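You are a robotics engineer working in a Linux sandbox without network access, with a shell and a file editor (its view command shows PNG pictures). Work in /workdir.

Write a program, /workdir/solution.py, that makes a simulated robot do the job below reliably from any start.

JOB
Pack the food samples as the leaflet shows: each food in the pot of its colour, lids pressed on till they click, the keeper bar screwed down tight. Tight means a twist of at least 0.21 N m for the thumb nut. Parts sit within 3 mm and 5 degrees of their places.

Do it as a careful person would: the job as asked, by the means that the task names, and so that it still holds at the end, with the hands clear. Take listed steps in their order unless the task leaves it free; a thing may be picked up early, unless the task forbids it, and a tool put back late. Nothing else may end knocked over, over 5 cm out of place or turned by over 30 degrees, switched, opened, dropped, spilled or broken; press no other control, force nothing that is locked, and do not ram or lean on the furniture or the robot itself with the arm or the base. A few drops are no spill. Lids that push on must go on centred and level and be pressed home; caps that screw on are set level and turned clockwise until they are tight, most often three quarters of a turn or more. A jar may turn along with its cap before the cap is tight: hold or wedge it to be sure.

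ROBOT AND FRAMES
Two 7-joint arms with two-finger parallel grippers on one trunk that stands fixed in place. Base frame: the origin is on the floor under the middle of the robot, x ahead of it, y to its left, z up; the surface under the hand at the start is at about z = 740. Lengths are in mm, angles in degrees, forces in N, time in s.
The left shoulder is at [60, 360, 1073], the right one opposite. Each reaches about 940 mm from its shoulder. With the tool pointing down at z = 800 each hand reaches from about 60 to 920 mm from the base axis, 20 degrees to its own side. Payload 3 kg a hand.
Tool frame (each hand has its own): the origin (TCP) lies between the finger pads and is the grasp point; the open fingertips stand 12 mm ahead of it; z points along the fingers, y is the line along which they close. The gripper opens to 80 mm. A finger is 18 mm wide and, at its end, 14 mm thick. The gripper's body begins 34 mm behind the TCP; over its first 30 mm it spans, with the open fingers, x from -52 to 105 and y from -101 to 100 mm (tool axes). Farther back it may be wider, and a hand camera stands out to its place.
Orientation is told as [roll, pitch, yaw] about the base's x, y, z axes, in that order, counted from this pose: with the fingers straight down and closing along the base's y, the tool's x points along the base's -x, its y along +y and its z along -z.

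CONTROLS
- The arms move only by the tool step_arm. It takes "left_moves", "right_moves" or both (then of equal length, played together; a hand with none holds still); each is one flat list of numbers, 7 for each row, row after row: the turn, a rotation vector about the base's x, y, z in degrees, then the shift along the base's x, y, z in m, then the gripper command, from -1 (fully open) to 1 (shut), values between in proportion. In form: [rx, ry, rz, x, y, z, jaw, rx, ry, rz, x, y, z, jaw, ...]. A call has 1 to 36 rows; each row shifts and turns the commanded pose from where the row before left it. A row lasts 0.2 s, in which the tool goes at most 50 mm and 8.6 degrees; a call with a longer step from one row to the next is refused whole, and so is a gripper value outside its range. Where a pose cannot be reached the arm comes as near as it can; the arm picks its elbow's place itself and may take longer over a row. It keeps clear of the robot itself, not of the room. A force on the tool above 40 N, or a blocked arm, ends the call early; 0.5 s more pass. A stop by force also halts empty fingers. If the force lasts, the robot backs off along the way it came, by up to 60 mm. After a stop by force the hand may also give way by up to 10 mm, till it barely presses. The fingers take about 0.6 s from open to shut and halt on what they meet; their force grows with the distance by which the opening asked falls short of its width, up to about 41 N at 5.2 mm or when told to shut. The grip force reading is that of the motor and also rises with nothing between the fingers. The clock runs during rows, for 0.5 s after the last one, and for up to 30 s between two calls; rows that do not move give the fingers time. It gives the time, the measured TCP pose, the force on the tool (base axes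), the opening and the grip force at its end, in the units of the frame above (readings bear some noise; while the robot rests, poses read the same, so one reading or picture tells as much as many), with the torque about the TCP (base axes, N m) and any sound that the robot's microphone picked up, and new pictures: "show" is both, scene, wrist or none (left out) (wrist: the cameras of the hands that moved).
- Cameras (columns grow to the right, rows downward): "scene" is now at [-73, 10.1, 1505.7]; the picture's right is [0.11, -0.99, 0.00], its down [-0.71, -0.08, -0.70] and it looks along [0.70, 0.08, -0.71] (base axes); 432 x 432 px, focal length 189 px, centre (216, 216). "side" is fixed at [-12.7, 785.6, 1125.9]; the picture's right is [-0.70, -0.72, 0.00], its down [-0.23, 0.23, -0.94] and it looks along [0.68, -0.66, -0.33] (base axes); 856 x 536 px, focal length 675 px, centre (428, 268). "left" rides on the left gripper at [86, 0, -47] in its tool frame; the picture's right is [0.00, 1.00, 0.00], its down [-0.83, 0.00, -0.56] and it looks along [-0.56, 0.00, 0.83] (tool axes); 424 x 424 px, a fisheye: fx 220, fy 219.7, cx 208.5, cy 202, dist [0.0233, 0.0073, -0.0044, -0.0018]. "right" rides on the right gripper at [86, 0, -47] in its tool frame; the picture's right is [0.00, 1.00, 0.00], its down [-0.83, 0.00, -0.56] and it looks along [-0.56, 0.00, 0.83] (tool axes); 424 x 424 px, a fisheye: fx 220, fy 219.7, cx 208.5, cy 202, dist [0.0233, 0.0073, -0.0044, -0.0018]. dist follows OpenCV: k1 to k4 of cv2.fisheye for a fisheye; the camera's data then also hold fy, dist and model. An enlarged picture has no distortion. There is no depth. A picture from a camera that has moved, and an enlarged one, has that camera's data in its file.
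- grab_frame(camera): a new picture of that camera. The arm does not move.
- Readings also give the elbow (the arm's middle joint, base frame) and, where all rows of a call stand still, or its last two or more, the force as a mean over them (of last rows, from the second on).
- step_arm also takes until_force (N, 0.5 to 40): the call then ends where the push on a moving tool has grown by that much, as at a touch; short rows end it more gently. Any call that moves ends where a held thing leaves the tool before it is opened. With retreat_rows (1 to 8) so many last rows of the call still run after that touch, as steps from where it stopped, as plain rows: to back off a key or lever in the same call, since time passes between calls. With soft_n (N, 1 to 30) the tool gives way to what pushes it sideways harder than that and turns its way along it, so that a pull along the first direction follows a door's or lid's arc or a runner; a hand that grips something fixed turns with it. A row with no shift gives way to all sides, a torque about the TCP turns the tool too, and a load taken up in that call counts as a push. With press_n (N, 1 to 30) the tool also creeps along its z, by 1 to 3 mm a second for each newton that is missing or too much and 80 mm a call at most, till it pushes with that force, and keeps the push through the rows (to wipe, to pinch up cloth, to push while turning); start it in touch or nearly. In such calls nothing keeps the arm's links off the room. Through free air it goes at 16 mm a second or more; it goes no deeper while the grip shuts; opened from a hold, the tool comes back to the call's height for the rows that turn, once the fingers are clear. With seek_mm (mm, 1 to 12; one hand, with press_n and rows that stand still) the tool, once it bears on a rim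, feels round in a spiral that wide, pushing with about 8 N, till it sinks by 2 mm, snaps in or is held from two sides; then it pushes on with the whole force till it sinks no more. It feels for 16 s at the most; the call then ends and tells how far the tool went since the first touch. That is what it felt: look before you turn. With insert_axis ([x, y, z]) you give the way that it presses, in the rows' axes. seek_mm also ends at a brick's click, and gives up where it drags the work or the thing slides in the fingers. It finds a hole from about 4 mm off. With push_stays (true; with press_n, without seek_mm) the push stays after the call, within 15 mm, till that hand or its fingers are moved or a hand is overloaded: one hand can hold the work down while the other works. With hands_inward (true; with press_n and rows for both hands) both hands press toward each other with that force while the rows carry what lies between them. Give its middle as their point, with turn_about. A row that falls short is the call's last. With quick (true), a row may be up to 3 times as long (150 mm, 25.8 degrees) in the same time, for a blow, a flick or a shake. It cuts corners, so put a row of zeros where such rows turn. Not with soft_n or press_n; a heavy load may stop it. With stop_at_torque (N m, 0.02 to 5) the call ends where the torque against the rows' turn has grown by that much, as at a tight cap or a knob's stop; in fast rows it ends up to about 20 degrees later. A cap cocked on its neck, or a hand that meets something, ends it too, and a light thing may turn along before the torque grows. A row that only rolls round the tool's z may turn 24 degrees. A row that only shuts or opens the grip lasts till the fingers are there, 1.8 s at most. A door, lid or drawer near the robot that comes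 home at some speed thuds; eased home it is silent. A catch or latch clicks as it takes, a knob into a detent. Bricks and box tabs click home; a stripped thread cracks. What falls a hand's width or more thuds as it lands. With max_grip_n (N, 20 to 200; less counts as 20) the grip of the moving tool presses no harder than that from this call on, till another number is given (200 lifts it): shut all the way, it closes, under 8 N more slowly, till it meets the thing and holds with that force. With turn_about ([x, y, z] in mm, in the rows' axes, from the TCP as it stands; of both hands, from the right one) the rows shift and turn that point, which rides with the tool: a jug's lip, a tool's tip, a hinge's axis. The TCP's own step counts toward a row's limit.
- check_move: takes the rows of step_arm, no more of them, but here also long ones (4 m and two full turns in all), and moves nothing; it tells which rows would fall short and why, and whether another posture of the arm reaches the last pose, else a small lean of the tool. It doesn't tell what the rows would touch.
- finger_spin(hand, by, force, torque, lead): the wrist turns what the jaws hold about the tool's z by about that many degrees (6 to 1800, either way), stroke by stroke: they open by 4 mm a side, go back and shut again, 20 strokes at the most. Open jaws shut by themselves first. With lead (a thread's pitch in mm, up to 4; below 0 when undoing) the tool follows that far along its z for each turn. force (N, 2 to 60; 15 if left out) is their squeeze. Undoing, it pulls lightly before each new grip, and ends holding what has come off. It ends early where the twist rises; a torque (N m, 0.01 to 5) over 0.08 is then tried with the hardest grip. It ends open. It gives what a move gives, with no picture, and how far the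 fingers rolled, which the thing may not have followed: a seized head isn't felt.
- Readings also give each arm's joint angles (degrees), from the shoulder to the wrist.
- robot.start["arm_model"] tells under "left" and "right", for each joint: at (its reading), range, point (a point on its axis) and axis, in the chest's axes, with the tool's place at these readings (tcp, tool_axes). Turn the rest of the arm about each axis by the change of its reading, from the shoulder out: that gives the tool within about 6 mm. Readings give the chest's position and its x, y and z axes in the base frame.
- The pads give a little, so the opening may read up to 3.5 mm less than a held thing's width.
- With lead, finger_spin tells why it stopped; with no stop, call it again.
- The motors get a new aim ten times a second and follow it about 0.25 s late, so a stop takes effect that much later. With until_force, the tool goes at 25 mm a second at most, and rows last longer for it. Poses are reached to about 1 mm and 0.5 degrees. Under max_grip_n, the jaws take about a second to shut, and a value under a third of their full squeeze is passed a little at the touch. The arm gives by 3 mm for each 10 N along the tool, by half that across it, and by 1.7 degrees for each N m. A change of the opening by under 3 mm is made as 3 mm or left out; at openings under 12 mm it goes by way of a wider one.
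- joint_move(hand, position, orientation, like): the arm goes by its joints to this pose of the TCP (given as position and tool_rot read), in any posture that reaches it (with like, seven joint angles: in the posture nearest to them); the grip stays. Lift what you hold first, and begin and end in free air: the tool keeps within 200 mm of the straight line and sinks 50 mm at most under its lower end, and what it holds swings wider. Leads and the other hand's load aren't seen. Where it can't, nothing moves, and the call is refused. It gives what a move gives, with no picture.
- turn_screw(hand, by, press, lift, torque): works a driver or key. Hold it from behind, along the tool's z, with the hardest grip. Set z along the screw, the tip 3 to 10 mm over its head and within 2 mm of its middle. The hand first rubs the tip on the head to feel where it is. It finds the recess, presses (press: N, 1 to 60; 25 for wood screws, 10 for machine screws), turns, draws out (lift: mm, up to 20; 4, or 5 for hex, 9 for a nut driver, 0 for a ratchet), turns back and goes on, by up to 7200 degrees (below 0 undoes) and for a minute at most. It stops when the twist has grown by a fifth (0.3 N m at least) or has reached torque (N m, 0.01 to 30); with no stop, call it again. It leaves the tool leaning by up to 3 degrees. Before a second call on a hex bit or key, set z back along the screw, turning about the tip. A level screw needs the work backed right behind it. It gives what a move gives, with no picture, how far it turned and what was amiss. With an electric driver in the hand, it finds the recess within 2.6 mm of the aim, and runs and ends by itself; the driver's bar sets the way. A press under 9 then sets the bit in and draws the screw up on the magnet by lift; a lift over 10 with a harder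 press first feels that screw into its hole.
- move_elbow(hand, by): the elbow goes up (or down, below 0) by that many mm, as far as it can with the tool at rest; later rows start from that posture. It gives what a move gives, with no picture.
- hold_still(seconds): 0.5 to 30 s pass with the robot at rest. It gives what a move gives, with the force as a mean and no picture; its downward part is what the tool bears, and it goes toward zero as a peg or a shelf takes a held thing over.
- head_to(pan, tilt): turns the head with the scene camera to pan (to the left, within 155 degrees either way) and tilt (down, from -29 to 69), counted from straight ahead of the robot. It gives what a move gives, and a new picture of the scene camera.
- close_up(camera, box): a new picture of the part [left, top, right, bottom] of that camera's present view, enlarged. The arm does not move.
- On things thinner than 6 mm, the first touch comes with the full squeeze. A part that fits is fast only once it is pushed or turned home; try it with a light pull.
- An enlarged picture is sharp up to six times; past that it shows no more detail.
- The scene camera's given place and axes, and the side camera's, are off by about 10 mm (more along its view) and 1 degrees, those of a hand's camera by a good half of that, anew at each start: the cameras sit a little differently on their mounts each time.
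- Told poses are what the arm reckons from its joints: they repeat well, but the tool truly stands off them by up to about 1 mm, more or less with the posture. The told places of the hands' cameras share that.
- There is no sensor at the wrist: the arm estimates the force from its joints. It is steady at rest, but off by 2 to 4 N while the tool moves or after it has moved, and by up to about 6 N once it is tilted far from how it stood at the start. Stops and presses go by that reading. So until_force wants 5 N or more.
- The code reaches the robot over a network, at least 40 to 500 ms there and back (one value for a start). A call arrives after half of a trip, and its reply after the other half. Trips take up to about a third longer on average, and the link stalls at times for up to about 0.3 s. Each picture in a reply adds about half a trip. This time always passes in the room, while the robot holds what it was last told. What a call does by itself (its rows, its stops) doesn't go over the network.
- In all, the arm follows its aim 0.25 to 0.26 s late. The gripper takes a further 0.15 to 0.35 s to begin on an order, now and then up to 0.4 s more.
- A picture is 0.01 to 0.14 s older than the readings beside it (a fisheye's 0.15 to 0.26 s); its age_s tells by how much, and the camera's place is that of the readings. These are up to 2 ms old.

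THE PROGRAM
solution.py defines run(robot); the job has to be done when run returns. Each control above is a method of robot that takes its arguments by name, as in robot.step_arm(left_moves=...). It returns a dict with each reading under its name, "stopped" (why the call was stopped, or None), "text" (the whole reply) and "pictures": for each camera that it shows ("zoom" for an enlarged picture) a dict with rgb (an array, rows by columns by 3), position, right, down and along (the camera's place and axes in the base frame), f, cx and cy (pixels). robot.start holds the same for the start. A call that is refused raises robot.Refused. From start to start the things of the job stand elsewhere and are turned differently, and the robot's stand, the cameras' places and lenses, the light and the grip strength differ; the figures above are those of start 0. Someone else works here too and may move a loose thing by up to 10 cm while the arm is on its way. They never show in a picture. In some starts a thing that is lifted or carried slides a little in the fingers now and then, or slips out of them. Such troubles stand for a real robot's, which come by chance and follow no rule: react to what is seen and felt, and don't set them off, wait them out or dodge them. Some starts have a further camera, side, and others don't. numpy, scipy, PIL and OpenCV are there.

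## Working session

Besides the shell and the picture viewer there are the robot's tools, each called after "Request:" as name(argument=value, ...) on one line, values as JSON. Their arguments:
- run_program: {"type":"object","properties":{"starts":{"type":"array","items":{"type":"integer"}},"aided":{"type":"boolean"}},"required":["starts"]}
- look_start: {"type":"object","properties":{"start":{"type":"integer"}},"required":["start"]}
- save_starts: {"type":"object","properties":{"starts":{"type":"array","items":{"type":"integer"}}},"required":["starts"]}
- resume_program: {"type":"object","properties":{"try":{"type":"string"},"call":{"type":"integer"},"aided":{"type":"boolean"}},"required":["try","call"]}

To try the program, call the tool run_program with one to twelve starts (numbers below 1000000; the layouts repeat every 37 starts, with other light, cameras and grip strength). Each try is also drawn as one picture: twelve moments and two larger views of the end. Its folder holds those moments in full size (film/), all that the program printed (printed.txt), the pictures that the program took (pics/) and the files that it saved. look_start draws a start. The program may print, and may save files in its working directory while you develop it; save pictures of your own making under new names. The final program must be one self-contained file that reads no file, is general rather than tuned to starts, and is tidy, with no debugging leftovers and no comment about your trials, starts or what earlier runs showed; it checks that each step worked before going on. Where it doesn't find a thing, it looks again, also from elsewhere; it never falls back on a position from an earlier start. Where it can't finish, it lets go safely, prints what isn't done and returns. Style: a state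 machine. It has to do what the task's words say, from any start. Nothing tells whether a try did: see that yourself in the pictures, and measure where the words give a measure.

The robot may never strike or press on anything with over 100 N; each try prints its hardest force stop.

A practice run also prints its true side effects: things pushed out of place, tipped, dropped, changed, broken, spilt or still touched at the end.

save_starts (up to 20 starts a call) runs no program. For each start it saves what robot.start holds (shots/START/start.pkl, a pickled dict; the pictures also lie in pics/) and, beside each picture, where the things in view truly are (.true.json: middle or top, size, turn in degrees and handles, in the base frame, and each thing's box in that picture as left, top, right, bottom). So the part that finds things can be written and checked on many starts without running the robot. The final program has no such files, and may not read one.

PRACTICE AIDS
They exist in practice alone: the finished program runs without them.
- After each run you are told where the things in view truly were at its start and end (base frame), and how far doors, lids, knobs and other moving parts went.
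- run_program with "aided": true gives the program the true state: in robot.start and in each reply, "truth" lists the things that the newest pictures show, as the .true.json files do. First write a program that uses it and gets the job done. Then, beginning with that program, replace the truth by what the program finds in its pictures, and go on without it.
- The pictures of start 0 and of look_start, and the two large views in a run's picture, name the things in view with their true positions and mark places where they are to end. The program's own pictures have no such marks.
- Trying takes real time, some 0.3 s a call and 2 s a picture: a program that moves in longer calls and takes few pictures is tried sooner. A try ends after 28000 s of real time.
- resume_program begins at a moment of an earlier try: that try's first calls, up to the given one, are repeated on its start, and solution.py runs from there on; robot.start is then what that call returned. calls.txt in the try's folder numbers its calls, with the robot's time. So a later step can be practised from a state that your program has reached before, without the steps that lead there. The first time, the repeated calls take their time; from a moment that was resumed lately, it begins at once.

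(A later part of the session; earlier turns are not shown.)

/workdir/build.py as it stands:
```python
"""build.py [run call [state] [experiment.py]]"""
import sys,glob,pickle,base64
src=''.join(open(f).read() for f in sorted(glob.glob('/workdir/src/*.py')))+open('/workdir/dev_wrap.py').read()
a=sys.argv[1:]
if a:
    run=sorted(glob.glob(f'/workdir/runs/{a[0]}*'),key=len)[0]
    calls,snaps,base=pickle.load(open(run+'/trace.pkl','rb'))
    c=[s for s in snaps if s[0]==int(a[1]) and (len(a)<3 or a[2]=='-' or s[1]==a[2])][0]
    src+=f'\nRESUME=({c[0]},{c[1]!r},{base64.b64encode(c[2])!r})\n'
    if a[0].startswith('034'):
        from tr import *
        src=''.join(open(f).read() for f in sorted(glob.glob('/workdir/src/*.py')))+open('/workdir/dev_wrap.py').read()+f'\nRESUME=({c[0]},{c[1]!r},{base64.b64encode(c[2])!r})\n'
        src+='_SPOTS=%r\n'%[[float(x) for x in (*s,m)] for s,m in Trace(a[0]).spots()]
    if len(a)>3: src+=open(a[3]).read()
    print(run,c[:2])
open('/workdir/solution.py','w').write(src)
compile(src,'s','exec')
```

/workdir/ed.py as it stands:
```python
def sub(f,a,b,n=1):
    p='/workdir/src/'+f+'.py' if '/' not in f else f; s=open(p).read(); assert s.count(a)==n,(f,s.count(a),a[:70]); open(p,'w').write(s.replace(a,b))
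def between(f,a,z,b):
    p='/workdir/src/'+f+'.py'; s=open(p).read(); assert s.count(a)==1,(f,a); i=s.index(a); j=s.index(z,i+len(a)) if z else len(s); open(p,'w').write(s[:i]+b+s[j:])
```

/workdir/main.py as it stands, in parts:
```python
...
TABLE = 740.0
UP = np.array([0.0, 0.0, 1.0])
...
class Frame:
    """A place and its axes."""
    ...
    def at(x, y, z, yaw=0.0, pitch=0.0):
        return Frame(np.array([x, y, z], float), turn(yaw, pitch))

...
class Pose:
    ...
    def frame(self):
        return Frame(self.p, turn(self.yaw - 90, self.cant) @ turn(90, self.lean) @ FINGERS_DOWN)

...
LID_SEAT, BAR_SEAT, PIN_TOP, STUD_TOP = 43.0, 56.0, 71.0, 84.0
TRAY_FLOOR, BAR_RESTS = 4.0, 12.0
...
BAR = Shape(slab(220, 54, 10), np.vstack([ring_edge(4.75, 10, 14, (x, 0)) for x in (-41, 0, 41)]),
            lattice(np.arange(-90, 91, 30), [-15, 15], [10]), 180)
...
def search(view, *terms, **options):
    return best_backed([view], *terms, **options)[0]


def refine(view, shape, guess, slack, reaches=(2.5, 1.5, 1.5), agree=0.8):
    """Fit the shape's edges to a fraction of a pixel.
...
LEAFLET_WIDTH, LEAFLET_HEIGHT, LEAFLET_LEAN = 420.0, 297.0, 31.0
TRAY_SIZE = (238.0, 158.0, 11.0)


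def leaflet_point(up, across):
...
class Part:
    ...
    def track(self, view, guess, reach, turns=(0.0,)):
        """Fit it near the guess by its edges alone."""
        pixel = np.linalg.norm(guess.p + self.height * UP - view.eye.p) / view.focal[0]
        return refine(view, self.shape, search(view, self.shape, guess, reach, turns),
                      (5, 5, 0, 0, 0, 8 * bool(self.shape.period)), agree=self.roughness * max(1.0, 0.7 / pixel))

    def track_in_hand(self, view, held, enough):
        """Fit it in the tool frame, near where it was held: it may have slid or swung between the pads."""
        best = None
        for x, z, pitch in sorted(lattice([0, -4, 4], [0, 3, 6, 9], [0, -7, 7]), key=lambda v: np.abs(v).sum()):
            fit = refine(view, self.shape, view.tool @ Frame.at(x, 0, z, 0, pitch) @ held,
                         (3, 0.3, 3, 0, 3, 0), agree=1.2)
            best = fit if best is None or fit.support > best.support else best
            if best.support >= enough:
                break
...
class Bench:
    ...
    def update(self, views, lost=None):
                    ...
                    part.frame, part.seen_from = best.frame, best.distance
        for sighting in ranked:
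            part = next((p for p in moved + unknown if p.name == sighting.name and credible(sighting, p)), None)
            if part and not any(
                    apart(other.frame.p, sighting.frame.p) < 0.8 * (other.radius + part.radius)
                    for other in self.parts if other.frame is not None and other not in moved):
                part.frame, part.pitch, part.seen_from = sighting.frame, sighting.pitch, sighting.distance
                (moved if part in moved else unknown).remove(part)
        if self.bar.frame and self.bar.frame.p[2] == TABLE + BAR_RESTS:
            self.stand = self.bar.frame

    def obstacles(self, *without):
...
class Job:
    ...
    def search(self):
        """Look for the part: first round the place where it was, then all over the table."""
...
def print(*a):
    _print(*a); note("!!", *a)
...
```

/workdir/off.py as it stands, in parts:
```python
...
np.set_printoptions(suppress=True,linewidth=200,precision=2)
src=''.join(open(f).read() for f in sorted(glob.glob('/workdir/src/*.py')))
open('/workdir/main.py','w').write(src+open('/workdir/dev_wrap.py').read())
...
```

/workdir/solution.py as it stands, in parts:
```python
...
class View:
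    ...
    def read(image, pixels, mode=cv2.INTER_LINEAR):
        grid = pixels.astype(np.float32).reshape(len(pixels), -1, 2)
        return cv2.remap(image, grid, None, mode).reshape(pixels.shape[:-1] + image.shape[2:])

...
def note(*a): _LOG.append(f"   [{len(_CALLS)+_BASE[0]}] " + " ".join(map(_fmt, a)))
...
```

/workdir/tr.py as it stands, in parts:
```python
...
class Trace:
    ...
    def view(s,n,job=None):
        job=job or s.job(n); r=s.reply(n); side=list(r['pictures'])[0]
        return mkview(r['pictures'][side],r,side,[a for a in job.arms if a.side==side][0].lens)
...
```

```bash
cd /workdir; cat src/f_plan.py
```

```text
# ---------------------------------------------------------------- planning

# tips: height of the fingertips over the part's foot; spare: how much wider than the part the jaws open
Grip = namedtuple("Grip", "tips spare force")
GRIPS = {"pot": Grip(29.5, 16, 25), "food": Grip(9.5, 17, None), "lid": Grip(2.5, 14, 200),
         "bar": Grip(3.0, 16, 200), "nut": Grip(6.5, 14, 30)}
LEANS = (0, 6, -6, 12, -12, 18, -18, 24, -24, 30, 36, 42)
RIGHTING_LEANS = (0, -12, 12, -21, 24, -27, -30, -36, 36, 48, 54, 57, 60)
BAR_SKEWS = (0, 12, -12, 24, -24, 32, -32)      # jaws set askew let a lean bring a far bar into reach
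CANTS = (21, 27, 30)                            # for taking a pot by its wall
WALL_OPENING = 54.0
HOVER = 100.0           # the camera looks from this far behind a grasp
CARRY_FOOT = TABLE + STUD_TOP + 16
RELEASE_SPARE = 8.0
RELAY_COST = 12.0
FULL_STRETCH = 11.0     # how much nearer to its limits an arm goes for a part that it can get in no other way
DETOURS = ((0, 0), (0, 50), (70, 0), (70, 50), (-80, 0), (-80, 50), (150, 0), (150, 60), (-160, 50),
           (250, 60), (250, 150))       # by how much a way is drawn in toward the shoulder, and raised

Stance = namedtuple("Stance", "cost pose")
Plan = namedtuple("Plan", "cost arm pick place stop")    # stop: where it is set down on the way, or None


def clearance(pose, gap, cloud, load=None):
    """Distance between the cloud and the hand, with what it carries: (part, its frame in the tool's)."""
    frame = pose.frame
    near = cloud[(np.abs(cloud[:, :2] - pose.p[:2]) < 230).all(1) & (cloud[:, 2] > pose.p[2] - 90)]
    boxes = np.array(BODY_BOXES + finger_boxes(gap), float)
    body = boxes[:len(BODY_BOXES)] * frame.axes[2]
    least = min(pose.p[2] + body.min(1).sum(1).min() - TABLE - 4, 50.0)
    pairs = [(frame.into(near), boxes)]
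    if load:
        hull = load[0].shape.hull
        pairs.append(((frame @ load[1]).into(near), np.array([[hull.min(0), hull.max(0)]])))
    for points, bounds in pairs if len(near) else ():
        outside = np.maximum(np.maximum(bounds[:, 0] - points[:, None], points[:, None] - bounds[:, 1]), 0)
        least = min(least, np.sqrt((outside * outside).sum(2).min()))
    return float(least)


def grasp_pose(part, frame, yaw, lean, cant=0.0):
    """The pose in which the jaws take the part, as it stands at this frame."""
    if cant:                                # the far finger dips behind the near wall of a pot
        pose, side = Pose(frame.p + 45 * UP, yaw, lean, cant), np.sign(cant)
        return replace(pose, p=pose.frame.out([0, side * (2.5 - WALL_OPENING / 2), 8 - FINGERTIP])
                       - side * 19.5 * turn(yaw)[:, 1])
    tilt, tips = np.radians(lean), GRIPS[part.kind].tips
    if part.upset and part.pitch == 90:     # by its round side, or else by its faces
        tips = part.radius - 8 if abs(wrap(yaw - frame.yaw, 180)) < 45 else part.height - 14
    height = tips + FINGERTIP * np.cos(tilt) + 9 * abs(np.sin(tilt))
    return Pose(frame.p + height * UP + 7 * np.sin(tilt) * turn(yaw)[:, 0], yaw, lean)


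def level_pose(held, place, yaw):
    """The pose in which a part, held like this in the tool frame, stands level at the place."""
    lean = float(np.degrees(np.arctan2(held.axes[0, 2], -held.axes[2, 2])))
    return Pose(place - Pose(np.zeros(3), yaw, lean).frame.out(held.p), yaw, lean)


def grip_width(part, frame, yaw):
    skew = turn(yaw - frame.yaw)
    if part.kind == "bar":
        return (2 * part.radius + 14 * abs(skew[1, 0])) / abs(skew[0, 0])
    return float(np.ptp(part.shape.hull @ skew[:, 1]))


def grip_opening(part, frame, pose):
    return WALL_OPENING if pose.cant else min(grip_width(part, frame, pose.yaw) + GRIPS[part.kind].spare, 80.0)


def turned_over(part, held, lean):
    """A held round part's pitch, and its frame in the tool's, once the tool has this lean."""
    tool = Pose(np.zeros(3), 0, lean).frame
    middle, axis = (tool @ held).out(part.shape.middle), (tool @ held).axes @ part.shape.axis
    pitch = int(round(np.degrees(np.arctan2(np.hypot(axis[0], axis[1]), axis[2]))))
    frame = Frame.at(*(middle - tipped(part.form, pitch).middle), np.degrees(np.arctan2(axis[1], axis[0])))
    return pitch, tool.inverse() @ frame


class Planner:
    """Chooses arms, grasps and ways."""

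    def __init__(self, bench, arms):
        self.bench, self.arms = bench, arms
        self.failed = []        # (arm, pose) in which the present step has gone wrong

    def rate(self, arm, pose, gap, cloud, lean_cost, spare=0.0):
        """The cost of working in this pose; None if it is out of reach or too tight."""
        ways = [pose.backed(HOVER), pose.raised(60)]
        if not all(arm.reaches(p, spare) for p in [pose] + ways):
            return None
        room = min(clearance(p, gap, cloud) for p in [pose, pose.backed(15), pose.backed(40)] + ways)
        if room < (1.5 if spare else 2.5):
            return None
        failures = sum(other is arm and apart(old.p, pose.p) < 30 and abs(old.yaw - pose.yaw) < 25
                       and abs(old.lean - pose.lean) < 9 for other, old in self.failed)
        return (lean_cost * abs(pose.lean) + 30 * max(1 - room / 12, 0) ** 2 + 0.01 * abs(arm.roll(pose))
                + 15 * failures)

    def picks(self, arm, part, frame, lean, cloud, skews=(0,), spare=0.0):
        """The ways to take the part with this lean.  With spare, the arm may go nearer to its limits."""
        period = {"bar": 180}.get(part.kind, 90 if part.shape.period else 15)
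        stances = []
        for yaw in (yaw for skew in skews for yaw in arm.yaws(frame.p, frame.yaw + skew, period)):
            pose, width = grasp_pose(part, frame, yaw, lean), grip_width(part, frame, yaw)
            cost = self.rate(arm, pose, grip_opening(part, frame, pose), cloud, 0.3, spare)
            if cost is not None:
                askew = (2.0 if part.kind == "bar" else 0.6) * abs(width - 2 * part.radius)
                stances.append(Stance(cost + askew, pose))
        return stances

    def wall_picks(self, arm, pot, cloud):
        """The last resort for a pot that stands too far off, or too near the leaflet, to get the jaws round it."""
        stances = []
        for side, swing, cant in product((1, -1), spread(48, 6), CANTS):
            pose = grasp_pose(pot, pot.frame, arm.bearing(pot.frame.p) + swing - 90 * side, 0, side * cant)
            cost = self.rate(arm, pose, WALL_OPENING, cloud, 0, FULL_STRETCH)
            if cost is not None:
                stances.append(Stance(cost + 50 + 0.1 * (cant + abs(swing)), pose))
        return stances

    def places(self, arm, part, seat, lean, cloud):
        """The ways to put the part on its seat with this lean."""
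        stances = []
        for yaw in arm.yaws(seat.p, seat.yaw, 180 if part.kind == "bar" else 10):
            pose = grasp_pose(part, seat, yaw, lean)
            if part.kind == "nut" and (lean or abs(arm.roll(pose) - arm.roll_range.mean()) > 50):
                continue
            cost = self.rate(arm, pose, 2 * part.radius + RELEASE_SPARE, cloud, 0.4 if part.kind == "food" else 1.0)
            if cost is not None:
                stances.append(Stance(cost, pose))
        return stances

    @staticmethod
    def pair(arm, part, frame, seat, picks, places):
        """The best plan out of these picks and places."""
        def cost(pick, place):
            swing = place.pose.yaw - pick.pose.yaw
            askew = part.shape.period and abs(wrap(frame.yaw + swing - seat.yaw, part.shape.period)) > 1
            return pick.cost + place.cost + 0.01 * (abs(swing) + abs(pick.pose.yaw - arm.pose.yaw)) + 5 * askew

        plans = [Plan(cost(pick, place), arm, pick.pose, place.pose, None) for pick in picks for place in places]
        return min(plans, key=lambda plan: plan.cost, default=None)

    def direct(self, part, frame, seat, cloud, places):
        best = None
        for (arm, lean), stances in places.items():
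            if best is None or min(stance.cost for stance in stances) + 0.3 * abs(lean) < best.cost:
                plan = self.pair(arm, part, frame, seat, self.picks(arm, part, frame, lean, cloud), stances)
                if plan and (best is None or plan.cost < best.cost):
                    best = plan
        return best

    def free_spots(self, part, cloud):
        """Empty places to set the part down on, the near and roomy ones first.  Food stays on its tray."""
        bench = self.bench
        if part.kind == "food" and bench.tray:
            spots = [(spot, np.inf) for spot in bench.tray.out(lattice(spread(84, 21), spread(44, 22), [TRAY_FLOOR]))]
            cloud = cloud[cloud[:, 2] > TABLE + TRAY_SIZE[2] + 1]
        else:
            spots = bench.spots
        yaws = part.frame.yaw + np.arange(0, 180, 45 if part.kind == "bar" else 180)
        (wanted, weight), rated = (110, 10) if part.pitch else (40, 4), []
        for frame, margin in ((Frame.at(*spot, yaw), margin) for spot, margin in spots for yaw in yaws):
            gaps = np.maximum(np.abs(frame.into(cloud)) - part.shape.size / 2, 0)
            room = min(np.hypot(gaps[:, 0], gaps[:, 1]).min(), margin - 10)
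            if room > 20:
                rated.append((apart(frame.p, part.frame.p) - weight * min(room, wanted), frame))
        return [frame for _, frame in sorted(rated, key=lambda entry: entry[0])]

    def relay(self, part, seat, cloud, places, limit=np.inf, spare=0.0):
        """A plan that first takes the part to a spot from which it can be seated well."""
        skews = BAR_SKEWS if part.kind == "bar" else (0,) if part.shape.period else (0, 3, 6, 9, 12)
        picks = {(arm, lean): self.picks(arm, part, part.frame, lean, cloud, skews, spare)
                 for lean in LEANS for arm in self.arms}
        for arm in self.arms if spare and part.kind == "pot" else ():
            picks[arm, 0] += self.wall_picks(arm, part, cloud)
        picks = {key: sorted(stances, key=lambda stance: stance.cost)[:4] for key, stances in picks.items() if stances}
        order = sorted(picks, key=lambda key: picks[key][0].cost)[:4]
        easiest = min(stance.cost for stances in places.values() for stance in stances)
        good = {key: stances for key, stances in places.items() if min(s.cost for s in stances) < easiest + 3}
        best, found = None, 0
        for stop in self.free_spots(part, cloud) if order else ():
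            onward = self.direct(part, stop, seat, cloud, good)
            for arm, lean in order if onward else ():
                plan = self.pair(arm, part, part.frame, stop, picks[arm, lean], self.picks(arm, part, stop, lean, cloud))
                cost = plan.cost - 0.3 * abs(lean) + onward.cost + RELAY_COST if plan else np.inf
                found += bool(plan)
                if cost < (best.cost if best else limit):
                    best = plan._replace(cost=cost, stop=stop)
            if found > 24:
                break
        return best

    def put_down(self, arm, part, held, yaw, spots, cloud):
        """The pose and the spot for setting down a part that is held like this; None if there are none."""
        def cost(pose):
            mouth = (pose.frame @ held).yaw - arm.bearing(pose.p) - 180     # a lying pot is to face the arm
            rating = self.rate(arm, pose, 2 * part.radius + 2 * RELEASE_SPARE, cloud, 0)
            return np.inf if rating is None else (rating + 0.01 * abs(pose.yaw - yaw)
                                                  + 0.05 * abs(wrap(mouth)) * (part.pitch > 45))

        for spot in spots:
            first = spot.yaw - (level_pose(held, spot.p, 0).frame @ held).yaw
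            pose = min((level_pose(held, spot.p, yaw) for yaw in
                        arm.yaws(spot.p, first, 180 if part.kind == "bar" else 30)), key=cost)
            if cost(pose) < 10:
                return pose, spot
        return None

    def righting(self, part):
        """A plan that takes an upset part to a free spot, turned toward upright as far as the room allows."""
        cloud, options = self.bench.obstacles(part), []
        for arm, lean in product(self.arms, RIGHTING_LEANS):
            for pick in sorted(self.picks(arm, part, part.frame, lean, cloud), key=lambda pick: pick.cost)[:4]:
                for last_lean in RIGHTING_LEANS:
                    pitch, held = turned_over(part, pick.pose.frame.inverse() @ part.frame, last_lean)
                    tilt = wrap(pitch, 90)      # what is left for it to fall by when it is let go
                    on_edge = part.kind == "lid" and pitch - tilt == 90
                    if abs(tilt) < (7 if on_edge else 34) and pitch - tilt <= part.pitch:
                        cost = pick.cost + 0.3 * abs(last_lean) + pitch - tilt + abs(tilt)
                        options.append((cost, arm, pick.pose, replace(part, pitch=pitch), held))
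        spots = self.free_spots(part, cloud)[:40:2]
        for cost, arm, pick, turned, held in sorted(options, key=lambda option: option[0])[:30]:
            landing = self.put_down(arm, turned, held, pick.yaw, spots, cloud)
            if landing:
                return Plan(cost, arm, pick, *landing)
        return None

    def plan(self, part, seat, beneath):
        """How to bring the part to its seat, or at least nearer to it.  beneath: what it is put on."""
        if part.upset:
            return self.righting(part)
        cloud, above = self.bench.obstacles(part), self.bench.obstacles(part, *beneath)
        places = {(arm, lean): self.places(arm, part, seat, lean, above) for lean in LEANS for arm in self.arms}
        places = {key: stances for key, stances in places.items() if stances}
        if not places:
            return None
        best = self.direct(part, part.frame, seat, cloud, places)
        easiest = min(stance.cost for stances in places.values() for stance in stances)
        if best is None or best.cost > easiest + RELAY_COST + 4:
            best = self.relay(part, seat, cloud, places, best.cost if best else np.inf) or best
        return best or self.relay(part, seat, cloud, places, spare=FULL_STRETCH)

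    def follow(self, plan, part):
        """The plan with its grasp set on the part's newest frame; None if that grasp will not do."""
        yaw = plan.pick.yaw
        if part.shape.period:
            skews = BAR_SKEWS if part.kind == "bar" else (0,)
            yaw += min((wrap(part.frame.yaw + skew - yaw, 90) for skew in skews), key=abs)
        pose = grasp_pose(part, part.frame, yaw, plan.pick.lean, plan.pick.cant)
        rating = self.rate(plan.arm, pose, grip_opening(part, part.frame, pose), self.bench.obstacles(part),
                           0, FULL_STRETCH + 2)
        if rating is None or apart(pose.p, plan.pick.p) > 15:
            return None
        return plan._replace(pick=pose)

    def delivery(self, plan, part, held, place, beneath):
        """The yaw at which the part, held like this, is best put on the place; None if none will do."""
        cloud, planned = self.bench.obstacles(part, *beneath), plan.place.yaw
        if part.kind == "bar":
            askew = place.yaw - (level_pose(held, place.p, planned).frame @ held).yaw
            yaws = plan.arm.yaws(place.p, planned + askew, 180)
        else:
            yaws = plan.arm.yaws(place.p, planned, 10)
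        return next((yaw for yaw in sorted(yaws, key=lambda yaw: abs(yaw - planned)) if self.rate(
            plan.arm, level_pose(held, place.p, yaw), plan.arm.gap + RELEASE_SPARE, cloud, 0, 3) is not None), None)

    def lay_by(self, plan, part, held):
        """The plan changed to putting the held part down on a free spot; None if none is in reach."""
        cloud = self.bench.obstacles(part)
        landing = self.put_down(plan.arm, part, held, plan.arm.pose.yaw, self.free_spots(part, cloud), cloud)
        return landing and Plan(plan.cost, plan.arm, plan.pick, *landing)

    def pressing(self, lid):
        """A plan whose pose sets the shut fingertips on the middle of a seated lid; None if there is none."""
        cloud = self.bench.obstacles(*self.bench.lids, *self.bench.pots.values())
        top, plans = lid.frame.p + (lid.height + 1) * UP, []
        for arm, lean in product(self.arms, LEANS[:8]):
            for yaw in arm.yaws(top, 0, 15):
                pose = Pose(top, yaw, lean).backed(FINGERTIP).raised(9 * abs(np.sin(np.radians(lean))))
                cost = self.rate(arm, pose, 0, cloud, 1.0)
                if cost is not None:
                    plans.append(Plan(cost + 0.01 * apart(arm.pose.p, top), arm, pose, pose, None))
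        return min(plans, key=lambda plan: plan.cost, default=None)

    def vantage(self, arm, point, height, swing=0.0, lean=0.0):
        """A pose that high over the point from which the arm's camera sees it; None if there is none."""
        bearing, tilt, cloud = arm.bearing(point), np.radians(lean), self.bench.obstacles()
        camera = Pose(np.zeros(3), 0, lean).frame.out(CAMERA)
        ahead = -camera[0] - (height + camera[2]) * np.tan(np.radians(22) - tilt)
        for back in (*range(0, 240, 20), -20, -40, -60):
            pose = Pose(point + height * UP + ahead * turn(bearing + swing)[:, 0] - back * turn(bearing)[:, 0],
                        bearing + swing, lean)
            if arm.reaches(pose) and clearance(pose, 80, cloud) > 25:
                return pose
        return None

    def route(self, arm, goal, load=None):
        """Poses by way of which the arm gets to the goal through free air."""
        cloud = self.bench.obstacles(*(load[:1] if load else ()))
        gap = max(arm.gap, arm.opening)
        needed = min(14.0, *(clearance(pose, gap, cloud, load) - 1 for pose in (arm.pose, goal)))
        spare = 5 if arm.reaches(arm.pose, 5) and arm.reaches(goal, 5) else 16

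        for share, (back, rise) in product((1.0, 0.5), DETOURS):     # share: of the lean that is kept on the way
            ways = [arm.drawn_in(replace(end, lean=share * end.lean), back).raised(rise)
                    for end in (arm.pose, goal) if back or rise] + [goal]
            poses = [pose for a, b in zip([arm.pose] + ways, ways) for pose in a.steps_to(b, 20, 8)]
            if all(arm.reaches(pose, spare) for pose in poses) and all(
                    clearance(pose, gap, cloud, load) > max(needed, 0.5) for pose in poses):
                return ways
        return None
```

```bash
cd /workdir; cat src/b_arm.py; grep -B8 -A3 "does not come to rest" runs/059_start170/log.txt | cut -c1-200; cat > t62.py <<'E'
import glob,re,collections,numpy as np
d=collections.defaultdict(list)
for f in glob.glob('runs/05[39]_*/log.txt'):
    k=None
    for l in open(f):
        m=re.search(r"CHOOSE \('(\w+)'",l)
        if m:k=m[1]
        m=re.search(r"\] down (\S+) \[(.*)\]",l)
        if m: d[k].append((float(m[1]),float(m[2].split()[2])))
for k,v in d.items():
    v=np.array(v); print(k,len(v),np.percentile(v,[0,5,50,95,100],axis=0).T.round(1))
E
python3 t62.py
```

```text
# ---------------------------------------------------------------- arms

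FINGERS_DOWN = np.diag([-1.0, 1.0, -1.0])
FINGERTIP = 12.5        # ahead of the TCP
CAMERA = (86, 0, -47)   # in the tool frame
STRETCH = 709.0         # farthest the wrist's middle is sent from the shoulder
TOUCH = 8.0             # force at which a feeling move ends
GENTLE = 2.8            # squeeze that holds a food
SOFT_GRIPS = (0.865, 0.79, 0.7)     # openings for a food, as shares of its width
UPPER_ARM, FOREARM = 326.6, 392.8
USUAL_POSTURE = [0.0, 10.0, 0.0, 110.0, 0.0, 60.0, 0.0]
SURVEY_HEIGHT = TABLE + 320
BODY_BOXES = [((-21, -101, -100), (21, 101, -34)), ((-32, -101, -100), (32, 101, -56)),
              ((-53, -40, -100), (0, 40, -43)), ((0, -18, -110), (70, 18, -60)),
              ((68, -20, -110), (107, 20, -44)), ((-55, -55, -270), (55, 55, -100))]


def finger_boxes(gap):
    """Boxes (low corner, high corner) round both fingers, in the tool frame."""
    boxes = []
    for half, inner, outer, back, front in ((9, 0, 14, -9, FINGERTIP), (10, 2, 21, -20, -9),
                                            (11, 4, 28, -36, -20)):
        boxes.append(((-half, gap / 2 + inner, back), (half, gap / 2 + outer, front)))
        boxes.append(((-half, -gap / 2 - outer, back), (half, -gap / 2 - inner, front)))
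    return boxes


@dataclass(frozen=True, eq=False)
class Pose:
    """A pose of the tool.  Lean tips the fingers toward the camera's side, cant along the line of the jaws."""
    p: np.ndarray
    yaw: float = 0.0
    lean: float = 0.0
    cant: float = 0.0

    @property
    def angles(self):
        return np.array([self.yaw, self.lean, self.cant])

    @cached_property
    def frame(self):
        return Frame(self.p, turn(self.yaw - 90, self.cant) @ turn(90, self.lean) @ FINGERS_DOWN)

    def raised(self, by):
        return replace(self, p=self.p + by * UP)

    def at_height(self, z):
        return self.raised(z - self.p[2])

    def backed(self, by):
        return replace(self, p=self.frame.out([0, 0, -by]))

    def steps_to(self, goal, stride, swing=8.0):
        shift, turns = goal.p - self.p, goal.angles - self.angles
        angle = np.hypot(turns[0], turns[1]) + abs(turns[2])
        count = int(np.ceil(max(np.linalg.norm(shift) / stride, angle / swing, 1)))
        return [Pose(self.p + s * shift, *(self.angles + s * turns)) for s in np.arange(1, count + 1) / count]


class Arm:
    """One arm: its reach, its moves and its camera."""

    def __init__(self, robot, side):
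        self.robot, self.side, self.reply = robot, side, robot.start
        model = robot.start["arm_model"][side]
        self.shoulder = (np.array(robot.start["chest position"])
                         + np.array(model["point"][0]) @ np.array(robot.start["chest axes"]))
        self.sense = -np.sign(np.dot(model["axis"][6], model["tool_axes"][2]))     # of the last joint
        self.roll_range = np.sort(self.sense * np.array(model["range"][6])) + [14, -14]
        self.rest = Pose(np.array([380.0, np.copysign(620.0, self.shoulder[1]), SURVEY_HEIGHT]))
        self.lens = Lens()
        self.opening = min(self.gap, 80.0)
        self.sounds = ""

    def reading(self, name):
        return self.reply[f"{self.side}_{name}"]

    @property
    def gap(self):
        return self.reading("finger_gap")

    @property
    def squeeze(self):
        return self.reading("grasp_force")

    @property
    def twist(self):
        """Torque on the tool about the upright; only its changes are to be trusted."""
        return self.reading("torque")[2]

    @property
    def tool(self):
        """The measured tool frame."""
        axes = Rotation.from_euler("xyz", self.reading("tool_rot"), degrees=True).as_matrix()
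        return Frame(np.array(self.reading("position"), float), axes @ FINGERS_DOWN)

    @property
    def pose(self):
        tool = self.tool
        yaw = self.sense * self.reading("joint angles")[6] + self.bearing(tool.p)
        lean, cant = np.degrees([np.arctan2(tool.axes[2, 0], -tool.axes[2, 2]), np.arcsin(tool.axes[2, 1])])
        return Pose(tool.p, yaw + wrap(tool.yaw - yaw), lean, cant if abs(cant) > 3 else 0.0)

    def bearing(self, point):
        return float(np.degrees(np.arctan2(point[1] - self.shoulder[1], point[0] - self.shoulder[0])))

    def roll(self, pose):
        """Turn of the last joint at this pose, counted like the yaw."""
        x, y, _ = pose.frame.into(self.shoulder)
        rough = pose.yaw - self.bearing(pose.p)
        return rough + wrap(np.degrees(np.arctan2(y, x)) - rough)

    def reaches(self, pose, spare=0.0):
        """Whether the pose keeps clear of the joints' ends, and of a straight wrist, which could flip."""
        x, y, z = pose.frame.into(self.shoulder)
        out, back = np.hypot(x, y) - 88, -z - 207       # the shoulder as seen from the wrist's middle
        span = np.hypot(out, back)
        elbow = np.arccos(min((span ** 2 + FOREARM ** 2 - UPPER_ARM ** 2) / (2 * FOREARM * span), 1.0))
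        bend = np.degrees(np.arctan2(out, back) - elbow) - 12
        return (250 < span < STRETCH + 0.8 * spare and bend > min(abs(pose.lean), 15) - 10 - spare
                and self.roll_range[0] - spare < self.roll(pose) < self.roll_range[1] + spare)

    def drawn_in(self, pose, by):
        """The pose shifted level toward the shoulder."""
        return replace(pose, p=pose.p - by * turn(self.bearing(pose.p))[:, 0])

    def yaws(self, point, first, period):
        """The yaws first + k * period that the wrist may be able to take at this point."""
        low, high = self.roll_range + self.bearing(point) + [-30, 30]
        return np.arange(low + (first - low) % period, high, period)

    def call(self, control, **options):
        self.reply = getattr(self.robot, control)(**options)
        self.sounds += " ".join(line for line in self.reply["text"].splitlines() if "heard" in line)
        return self.reply

    def send(self, rows, **options):
        """Send rows of turn and shift.  Returns why the arm stopped early, or None."""
        moves = [float(value) for row in rows for value in (*row[:3], *row[3:] / 1000, 1 - self.opening / 40)]
        reply = self.call("step_arm", **{f"{self.side}_moves": moves}, **options)
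        if np.any(rows) and "left the tool" in (reply["stopped"] or ""):
            raise Trouble(f"the {self.side} hand has lost what it held")
        return reply["stopped"] or ("out of reach" if "out of reach" in reply["text"] else None)

    def play(self, poses, **options):
        """Pass through these poses, setting out from where the tool is measured to be."""
        for first in range(0, len(poses), 36):
            frames = [self.tool] + [pose.frame for pose in poses[first:first + 36]]
            stop = self.send([np.append(Rotation.from_matrix(b.axes @ a.axes.T).as_rotvec(degrees=True), b.p - a.p)
                              for a, b in zip(frames, frames[1:])], **options)
            if stop:
                return stop
        return None

    def go(self, *goals, stride=42.0):
        """Through free air, by way of these poses."""
        poses = []
        for goal in goals:
            poses += (poses[-1] if poses else self.pose).steps_to(goal, stride) + [goal]
        stop = self.play(poses)
        if stop and (self.reply["stopped"] or np.linalg.norm(self.tool.p - goals[-1].p) > 3):
            raise Trouble(f"the {self.side} arm stopped: {stop}")

    def touched(self, stop):
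        if stop and not self.reply["stopped"]:
            raise Trouble(f"the {self.side} arm stopped: {stop}")
        return bool(stop)

    def feel(self, goal, force=TOUCH, stride=5.0):
        """Slowly to the goal.  True if something is met on the way."""
        return self.touched(self.play(self.pose.steps_to(goal, stride), until_force=force))

    def settle(self, goal):
        """Feel to the goal and take out what the joints' friction leaves.  True if something is met."""
        for _ in range(3):
            if self.feel(goal):
                return True
            if apart(goal.p, self.tool.p) < 0.3:
                break
        return False

    def sink(self, depth, stride, **options):
        """Straight down, or up, with no sideways correction.  True if that ends early."""
        count = int(np.ceil(max(abs(depth) / stride, 1)))
        return self.touched(self.send([np.array([0, 0, 0, 0, 0, -depth / count])] * count, **options))

    def jaws(self, opening, **options):
        self.opening = float(np.clip(opening, 0, 80))
        self.send(np.zeros((1, 6)), **options)

    def pinch(self, width):
        """Close on a soft thing in one go, to somewhat under its width; further only if that gives no hold."""
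        for share in SOFT_GRIPS:
            self.jaws(share * width, max_grip_n=20)
            note("pinch", share * width, self.gap, self.squeeze)
            if self.squeeze > GENTLE:
                return
            self.jaws(width + 8)

    def untwist(self):
        """Take back a flip of the wrist or a sideways drift of the elbow, which bring joints to their ends."""
        joints = self.reading("joint angles")
        if abs(joints[4]) > 110 or joints[5] < -12:
            bearing = self.bearing(self.tool.p)
            x, y, _ = self.shoulder + 500 * turn(bearing)[:, 0]
            self.call("joint_move", hand=self.side, position=[x, y, SURVEY_HEIGHT],
                      orientation=[0.0, 0.0, bearing], like=USUAL_POSTURE)
            note("unflip", np.array(joints), np.array(self.reading("joint angles")))
        elif abs(joints[2]) > 30:
            self.call("move_elbow", hand=self.side, by=200)

    def look(self):
        self.send(np.zeros((2, 6)), show="wrist")
        return View(self.reply["pictures"][self.side], self.lens, self.tool, self.gap)
   [91] held [-0.5  -0.27 42.  ] [0.21 0.18 0.  ] -0.00 0.62 76
[93] CARRY  t=190
   [95] in hand [ 0.31 -0.14 -0.32] 0.17 0.95 0.88 73 48.90
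   [95] carrier 4 [0.4  0.08 0.  ] -0.07 0.90 190
[95] SEAT  t=194
   [99] hop [0. 0. 0.] -5.00 [0.44 0.04] [ 0.5 -1.4  0.5]
   [101] << step_arm stopped in row 4 (left hand): the force on the tool changed by as much as was asked; the commanded pose now lies on the row's line, as far along as the tool got
   [101] down 3.60 [-0.2 -0.5  0.3]
   [101] !! seat: the white pot does not come to rest in its place
[101] RECOVER  t=204
[103] CARRY  t=208
   [105] in hand [-0.   -0.    2.92] 0.12 0.95 0.83 75 48.80
pot 145 [[-1.1 -0.4  0.   1.4 12.3]
 [-0.8 -0.1  4.9  8.2  9.2]]
lid 138 [[-1.  -0.2  0.2  0.7  2. ]
 [-0.4  0.8  5.8  8.8  9.7]]
bar 23 [[-0.1  0.   0.2  0.4  0.5]
 [-0.6  0.2  4.   8.   9.4]]
nut 23 [[ 0.   0.1  0.3  0.6  0.7]
 [-1.4 -1.2  1.7  8.5  9.1]]
```

```bash
cd /workdir; cp -r src src_v7; cat > e1.py <<'E'
from ed import *
sub('e_bench','''        pixel = np.linalg.norm(guess.p + self.height * UP - view.eye.p) / view.focal[0]
        return refine(view, self.shape, search(view, self.shape, guess, reach, turns),
                      (5, 5, 0, 0, 0, 8 * bool(self.shape.period)), agree=self.roughness * max(1.0, 0.7 / pixel))
''','''        pixel = np.linalg.norm(guess.p + self.height * UP - view.eye.p) / view.focal[0]
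        shape, agree = self.shape, self.roughness * max(1.0, 0.7 / pixel)
        fit = refine(view, shape, search(view, shape, guess, reach, turns), (5, 5, 0, 0, 0, 8 * bool(shape.period)),
                     agree=agree)
        if shape is BAR and not self.seated and 0.3 < fit.support < 0.8 and guess.p[2] < TABLE + BAR_SEAT - 10:
            for slope in BAR_SLOPES:        # it may have fallen with one end on something
                rough = Frame.at(*guess.p[:2], TABLE + 110 * abs(np.sin(np.radians(slope))), guess.yaw, slope)
                sloping = refine(view, BAR, search(view, BAR, rough, reach + 4, (-2, 0, 2)), (5, 5, 2, 3, 2, 8),
                                 agree=agree)
                fit = sloping if sloping.support > max(fit.support, 0.8) else fit
        return fit
''')
sub('e_bench','TRAY_SIZE = (238.0, 158.0, 11.0)\n','TRAY_SIZE = (238.0, 158.0, 11.0)\nBAR_SLOPES = (4, -4, 8, -8, 15, -15)\n')
sub('e_bench','''        if self.bar.frame and self.bar.frame.p[2] == TABLE + BAR_RESTS:
            self.stand = self.bar.frame
''','''        untouched = self.bar.frame and not all(lid.seated for lid in self.lids)
        if untouched and self.bar.frame.p[2] == TABLE + BAR_RESTS:      # the bar hides its stand
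            self.stand = self.bar.frame
''')
E
python3 e1.py; cat x6.py; python3 build.py 059_start170 493 SEARCH x6.py
```

```text
def experiment(j,s):
    Job.inspect=lambda self: State.DONE
    j.todo=j.todo[:1]; j.run(s)
/workdir/runs/059_start170 (493, 'SEARCH')
```

Request:
resume_program(try="runs/059_start170", call=493)

```text
start 170: the program ran to its end; ended at 922 s after 33 calls; force stops 0; side effects: none; picture: runs/060_start170/film.png
truly, at the start (base frame, mm): sample carrier middle [565.0, 90.0, 782.0], turned -90.0 degrees; white sample pot middle [588.0, 556.0, 762.0], turned 1.0 degrees; rice ball middle [456.0, -324.0, 756.0], turned -75.0 degrees; brown sample pot middle [490.0, 349.0, 762.0], turned -77.0 degrees; chicken bite middle [525.0, -250.0, 755.0], turned -61.0 degrees; orange sample pot middle [804.0, 400.0, 762.0], turned -79.0 degrees; carrot round middle [454.0, -179.0, 755.0], turned -89.0 degrees; yellow sample pot middle [870.0, 517.0, 762.0], turned -11.0 degrees; small corn round middle [455.0, -251.0, 754.0], turned -82.0 degrees; green sample pot middle [606.0, 291.0, 762.0], turned -165.0 degrees; chayote cube middle [524.0, -178.0, 755.0], turned -68.0 degrees; red sample pot middle [643.0, 480.0, 762.0], turned 171.0 degrees; watermelon cube middle [526.0, -322.0, 755.0], turned -54.0 degrees; keeper bar middle [697.0, -237.0, 757.0], turned -74.0 degrees; pot lid middle [496.0, 424.0, 747.0], turned 2.0 degrees; pot lid middle [379.0, 358.0, 747.0], turned -108.0 degrees
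truly, at the end (base frame, mm): sample carrier middle [565.0, 90.0, 782.0], turned -90.0 degrees; white sample pot middle [610.0, 171.0, 769.0], turned 18.0 degrees; rice ball middle [606.0, 170.0, 763.0], turned -67.0 degrees; brown sample pot middle [611.0, 90.0, 769.0], turned -81.0 degrees; chicken bite middle [608.0, 90.0, 762.0], turned -90.0 degrees; orange sample pot middle [610.0, 7.0, 769.0], turned -77.0 degrees; carrot round middle [612.0, 5.0, 762.0], turned -80.0 degrees; yellow sample pot middle [519.0, 173.0, 769.0], turned -45.0 degrees; small corn round middle [519.0, 173.0, 761.0], turned -77.0 degrees; green sample pot middle [520.0, 90.0, 769.0], turned 35.0 degrees; chayote cube middle [517.0, 89.0, 762.0], turned -90.0 degrees; red sample pot middle [519.0, 9.0, 769.0], turned 156.0 degrees; watermelon cube middle [520.0, 10.0, 762.0], turned -90.0 degrees; keeper bar middle [565.0, 90.0, 801.0], turned 90.0 degrees; pot lid middle [520.0, 90.0, 790.0], turned 11.0 degrees; pot lid middle [519.0, 9.0, 790.0], turned -113.0 degrees
```

```bash
cd /workdir; cut -c1-200 runs/060_start170/log.txt; cat src/c_view.py; sed -n 322,332p src/g_job.py
```

```text
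[493] SEARCH  t=0
   [499] lost keeper bar 0:[ 652. -248.  747.] y123 1.29 0:[ 694. -314.  752.] y123 0.39 0:[ 529. -163.  740.] y1 0.32
   [499] make out keeper bar 3 0:[ 652. -248.  747.] y123 0.396 0:[ 653. -247.  747.] y-57 0.397
[499] APPROACH  t=876
   [499] plan keeper bar 0 right 16.35 <[ 653. -247.  762.] y-57 l0> <[567.  89. 811.] y90 l0> None
   [501] score 1.00
   [501] sight keeper bar [ 651.73 -247.27  747.15] [ 0. -0.  0.] 122.56 True
[501] GRASP  t=884
   [503] support 1.00 93
   [503] sight keeper bar [ 652.06 -247.33  747.17] [ 0.33 -0.06  0.02] 122.58 True
   [506] gripped 53.90 54.00 35.40 [-0.26 -0.67 -0.27]
   [507] held [ 1.32  0.26 14.83] [-0.66  0.58  0.4 ] -0.00 1.00 82
[509] CARRY  t=898
   [511] in hand [0.32 0.23 0.02] 0.04 1.00 1.00 82 53.90
   [511] carrier 4 [-1.57  0.79  0.  ] -0.56 0.80 179
[511] SEAT  t=904
   [516] hop [0. 0. 0.] -4.21 [ 1.05 -1.03] [ 0.7  1.4 -3. ]
   [520] hop [0. 0. 0.] -4.61 [ 0.55 -0.63] [-0.5  0.9 -2.6]
   [522] down 0.19 [-0.5 -0.1  3.1]
   [523] released [ 0.7  0.8 -0.6] 62.80 
[525] CHECK  t=921
   [526] carrier 4 [0.03 0.21 0.  ] 0.00 0.61 653
   [526] check keeper bar [ 0.23 -0.04  0.  ] 0.96
[526] CHOOSE  t=922
[526] INSPECT  t=922

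# ---------------------------------------------------------------- pictures

TABLE_COLOUR = np.array([164.0, 155.0, 140.0], np.float32)
FISHEYE_RADIUS = 228
TINTS = {       # ranges of hue, saturation and value, with the table balanced to TABLE_COLOUR
    "red": ((-25, 11), (0.3, 1), (35, 999)), "inside red": ((-15, 10), (0.4, 1), (25, 130)),
    "orange": ((11, 31), (0.45, 1), (130, 999)), "inside orange": ((12, 29), (0.6, 1), (58, 150)),
    "brown": ((5, 35), (0.27, 1), (12, 145)), "inside brown": ((5, 35), (0.3, 1), (8, 58)),
    "yellow": ((35, 66), (0.3, 1), (90, 999)), "inside yellow": ((32, 52), (0.5, 1), (40, 150)),
    "green": ((70, 165), (0.22, 1), (40, 999)), "inside green": ((95, 160), (0.3, 1), (20, 110)),
    "white": ((-40, 320), (0, 0.095), (160, 999)), "inside white": ((-40, 320), (0, 0.11), (50, 128)),
    "rim red": ((-15, 10), (0.4, 1), (50, 999)), "rim orange": ((12, 30), (0.58, 1), (80, 999)),
    "rim brown": ((5, 35), (0.25, 0.56), (35, 125)), "rim yellow": ((35, 56), (0.5, 1), (80, 999)),
    "rim green": ((95, 160), (0.3, 1), (40, 999)), "rim white": ((-40, 320), (0, 0.085), (100, 999)),
    "blue": ((200, 235), (0.38, 1), (70, 999)), "inside blue": ((200, 235), (0.42, 1), (22, 999)),
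    "rice": ((-30, 200), (0, 0.115), (140, 999)), "slate": ((190, 260), (0.08, 0.5), (25, 135)),
    "brass": ((28, 62), (0.3, 1), (50, 999)), "table": ((21, 53), (0.09, 0.22), (80, 999))}


def tinted(rgb, colour):
    hsv = cv2.cvtColor(np.ascontiguousarray(rgb, np.float32).reshape(-1, 1, 3), cv2.COLOR_RGB2HSV)[:, 0]
    hsv[:, 0] = (hsv[:, 0] + 40) % 360 - 40
    low, high = np.array(TINTS[colour]).T
    return ((hsv >= low) & (hsv <= high)).all(1).reshape(rgb.shape[:-1])


@dataclass
class Lens:
    """What has been learnt about a camera: mounting error and colour cast."""
    error: np.ndarray = field(default_factory=lambda: np.zeros(7))   # shift, turn, focal %
    gain: np.ndarray = None


class View:
    """A picture of a hand camera, with the means to measure in it."""

    def __init__(self, picture, lens, tool, gap):
        self.lens, self.tool, self.gap = lens, tool, gap
        self.raw = picture["rgb"].astype(np.float32)
        left, _, right = np.linalg.svd(np.stack([picture[k] for k in ("right", "down", "along")], 1))
        self.told = Frame(np.array(picture["position"], float), left @ right)
        self.focal = np.array([picture["f"], picture.get("fy", picture["f"])])
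        self.centre = np.array([picture["cx"], picture["cy"]]) - 0.5
        self.bend = np.array(picture["dist"], float)
        self.refresh()

    def mount(self, error):
        self.eye = self.told @ Frame(error[:3], Rotation.from_rotvec(error[3:6], degrees=True).as_matrix())
        self.scale = self.focal * (1 + error[6] / 100)

    def refresh(self):
        """Take up the lens's present data and mask what the hand itself hides."""
        self.mount(self.lens.error)
        self.clear = np.zeros(self.raw.shape[:2], np.uint8)
        cv2.circle(self.clear, tuple(int(c) for c in self.centre), FISHEYE_RADIUS, 1, -1)
        self.clear[:3] = self.clear[:, :3] = self.clear[:, -3:] = 0
        for low, high in finger_boxes(self.gap):
            self.hide(self.tool.out(lattice(*zip(low, high))))
        body = self.project(self.tool.out(lattice([21], np.linspace(-130, 130, 27), [-33])))
        height, width = self.clear.shape
        cv2.fillPoly(self.clear, [np.vstack([body, [width, height], [0, height]]).astype(np.int32)], 0)
        self.rgb = self.raw if self.lens.gain is None else self.raw * self.lens.gain
        self.smooth, self.tensors = cv2.GaussianBlur(self.rgb, (0, 0), 0.7), {}
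        rgb, seen = self.colours(lattice(np.arange(500, 900, 10), self.eye.p[1] + spread(250, 10), [TABLE]))
        table = rgb[seen & tinted(rgb, "table"), 0]
        if self.lens.gain is not None and len(table) > 100:
            exposure = float(np.clip(np.median(table) / TABLE_COLOUR[0], 0.7, 1.4))
            self.rgb, self.smooth = self.rgb / exposure, self.smooth / exposure

    def paint(self, mask, cloud, value):
        """Fill in the outline of a convex body, with a narrow margin."""
        hull = cv2.convexHull(self.project(cloud).round().astype(np.int32))
        cv2.fillConvexPoly(mask, hull, value)
        cv2.polylines(mask, [hull], True, value, 3)

    def hide(self, cloud):
        self.paint(self.clear, cloud, 0)

    def project(self, points):
        q = self.eye.into(points)
        r = np.maximum(np.hypot(q[..., 0], q[..., 1]), 1e-9)
        angle = np.minimum(np.arctan2(r, q[..., 2]), 1.45)
        square, k = angle * angle, self.bend
        bent = angle * (1 + square * (k[0] + square * (k[1] + square * (k[2] + square * k[3]))))
        return q[..., :2] * (bent / r)[..., None] * self.scale + self.centre

    @staticmethod
    def read(image, pixels, mode=cv2.INTER_LINEAR):
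        grid = pixels.astype(np.float32).reshape(len(pixels), -1, 2)
        return cv2.remap(image, grid, None, mode).reshape(pixels.shape[:-1] + image.shape[2:])

    def sees(self, pixels):
        return self.read(self.clear, pixels, cv2.INTER_NEAREST) > 0

    def shows(self, cloud):
        """Whether this body is near and in plain sight."""
        return self.sees(self.project(cloud)).all() and np.linalg.norm(cloud.mean(0) - self.eye.p) < 450

    def colours(self, points):
        """Colours at these points, and whether each is in sight."""
        pixels = self.project(points)
        return self.read(self.smooth, pixels), self.sees(pixels)

    def directions(self, points, tangents):
        """Pixels of edge points, with the directions along and across the edge."""
        pixels = self.project(points)
        along = unit(self.project(points + 0.3 * tangents) - pixels)
        return pixels, along, along[:, ::-1] * [1, -1]

    def edge_score(self, points, tangents, shifts, blur):
        """For each shift: how well the picture's edges back these points, and how many are seen."""
        if blur not in self.tensors:
            gy, gx = np.gradient(cv2.GaussianBlur(self.rgb, (0, 0), blur) * blur, axis=(0, 1))
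            self.tensors[blur] = np.dstack([(gx * gx).sum(2), (gx * gy).sum(2), (gy * gy).sum(2)])
        _, _, across = self.directions(points, tangents)
        pixels = self.project(points + shifts[:, None])
        tensor, seen = self.read(self.tensors[blur], pixels), self.sees(pixels)
        power = (tensor * np.stack([across[:, 0] ** 2, 2 * across.prod(1), across[:, 1] ** 2], 1)).sum(2)
        rest = tensor[..., 0] + tensor[..., 2] - power
        edge = np.maximum(np.sqrt(np.maximum(power, 0)) - 1.5 * np.sqrt(np.maximum(rest, 0)), 0)
        return (edge / (edge + 7.0) * seen).sum(1), seen.sum(1)

    def edges(self, points, tangents, reach):
        """The nearest clear edge across each point: its pixel, normal and contrast (0: unseen)."""
        pixels, along, across = self.directions(points, tangents)
        offsets = spread(reach + 1.25, 0.25)
        line = pixels[:, None] + across[:, None] * offsets[:, None]
        profile = sum(self.read(self.smooth, line + along[:, None] * side) for side in (-1, 0, 1)) / 3
        contrast = np.linalg.norm(profile[:, 6:] - profile[:, :-6], axis=2)
        offsets, rows = offsets[3:-3], np.arange(len(points))
        inner = contrast[:, 2:-2]
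        peak = (inner >= contrast[:, 1:-3]) & (inner >= contrast[:, 3:-1])
        weight = peak * np.sqrt(inner) * np.exp(-(offsets[2:-2] / reach) ** 2)
        best = weight.argmax(1) + 2
        a, b, c = (contrast[rows, best + k] for k in (-2, 0, 2))
        fine = np.clip(0.25 * (a - c) / np.minimum(a - 2 * b + c, -1e-6), -0.5, 0.5)
        found = pixels + across * (offsets[best] + fine)[:, None]
        return found, across, np.where(self.sees(pixels), np.maximum(b * peak.any(1), 1e-3), 0.0)

                    note("calib view", swing, lean, fit.support, fit.count)
                    if fit.support > 0.5:
                        views.append(view)
                        frames.append(fit.frame)
            carrier, miss = calibrate(arm.lens, views, frames) if len(views) > 2 else (None, np.inf)
            note("calib", arm.side, miss, arm.lens.error, carrier and carrier.p, carrier and carrier.yaw)
            if miss > 0.5:
                arm.lens.error = np.zeros(7)
                raise Trouble(f"the {arm.side} camera does not agree with itself")
            bench.carrier = carrier
        for view in self.views:
```

```bash
cd /workdir; cat > final.py <<'E'
import glob,re,ast,collections
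src=''.join(open(f).read() for f in sorted(glob.glob('/workdir/src/*.py')))
src=re.sub(r'\n *if lost:\n *note\(.*','',src)
src=re.sub(r'\n *note\(.*','',src)
assert 'note(' not in src
open('/workdir/solution.py','w').write(src)
tree=ast.parse(src)
words=collections.Counter(re.findall(r'\w+',src))
for node in ast.walk(tree):
    if isinstance(node,(ast.FunctionDef,ast.ClassDef)) and words[node.name]<2 and not node.name.startswith('__') and not words[node.name.upper()]: print('unused def',node.name)
    if isinstance(node,ast.FunctionDef):
        st={n.id for n in ast.walk(node) if isinstance(n,ast.Name) and isinstance(n.ctx,ast.Store)}|{a.arg for a in node.args.args}
        ld={n.id for n in ast.walk(node) if isinstance(n,ast.Name) and isinstance(n.ctx,ast.Load)}
        for v in st-ld-{'_','self'}: print('unused var',node.name,v)
    if isinstance(node,ast.Attribute) and isinstance(node.ctx,ast.Store) and not any(isinstance(n,ast.Attribute) and n.attr==node.attr and isinstance(n.ctx,ast.Load) for n in ast.walk(tree)): print('unused attr',node.attr)
for node in tree.body:
    if isinstance(node,(ast.Assign,)):
        for n in ast.walk(node.targets[0]):
            if isinstance(n,ast.Name) and words[n.id]<2: print('unused const',n.id)
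    if isinstance(node,(ast.Import,ast.ImportFrom)):
        for a in node.names:
            if words[a.asname or a.name]<2: print('unused import',a.name)
for i,l in enumerate(src.splitlines(),1):
    if len(l)>120: print('long',i,len(l),l.strip()[:60])
print(len(src.splitlines()),'lines')
E
python3 final.py; python3 -m pyflakes solution.py 2>&1 | head; grep -n "open(\|pickle\|truth\|imwrite\|sleep\|start[0-9 ]\|trial\|earlier" solution.py; grep -n "print(" solution.py; python3 -c "import solution"
```

```text
long 1368 121 plan = self.pair(arm, part, part.frame, stop, picks[arm, lea
long 2092 123 left = [" ".join(filter(None, reversed(step))) for step in s
2113 lines
python3.13: No module named pyflakes
1563:                print(f"{state.name.lower()}: {trouble}")
1859:        print(f"the {part.name} is nowhere to be seen")
2059:            print(f"not seen in its place: {part.name}")
2093:        print("not done:", ", ".join(left) or "the last look")
```

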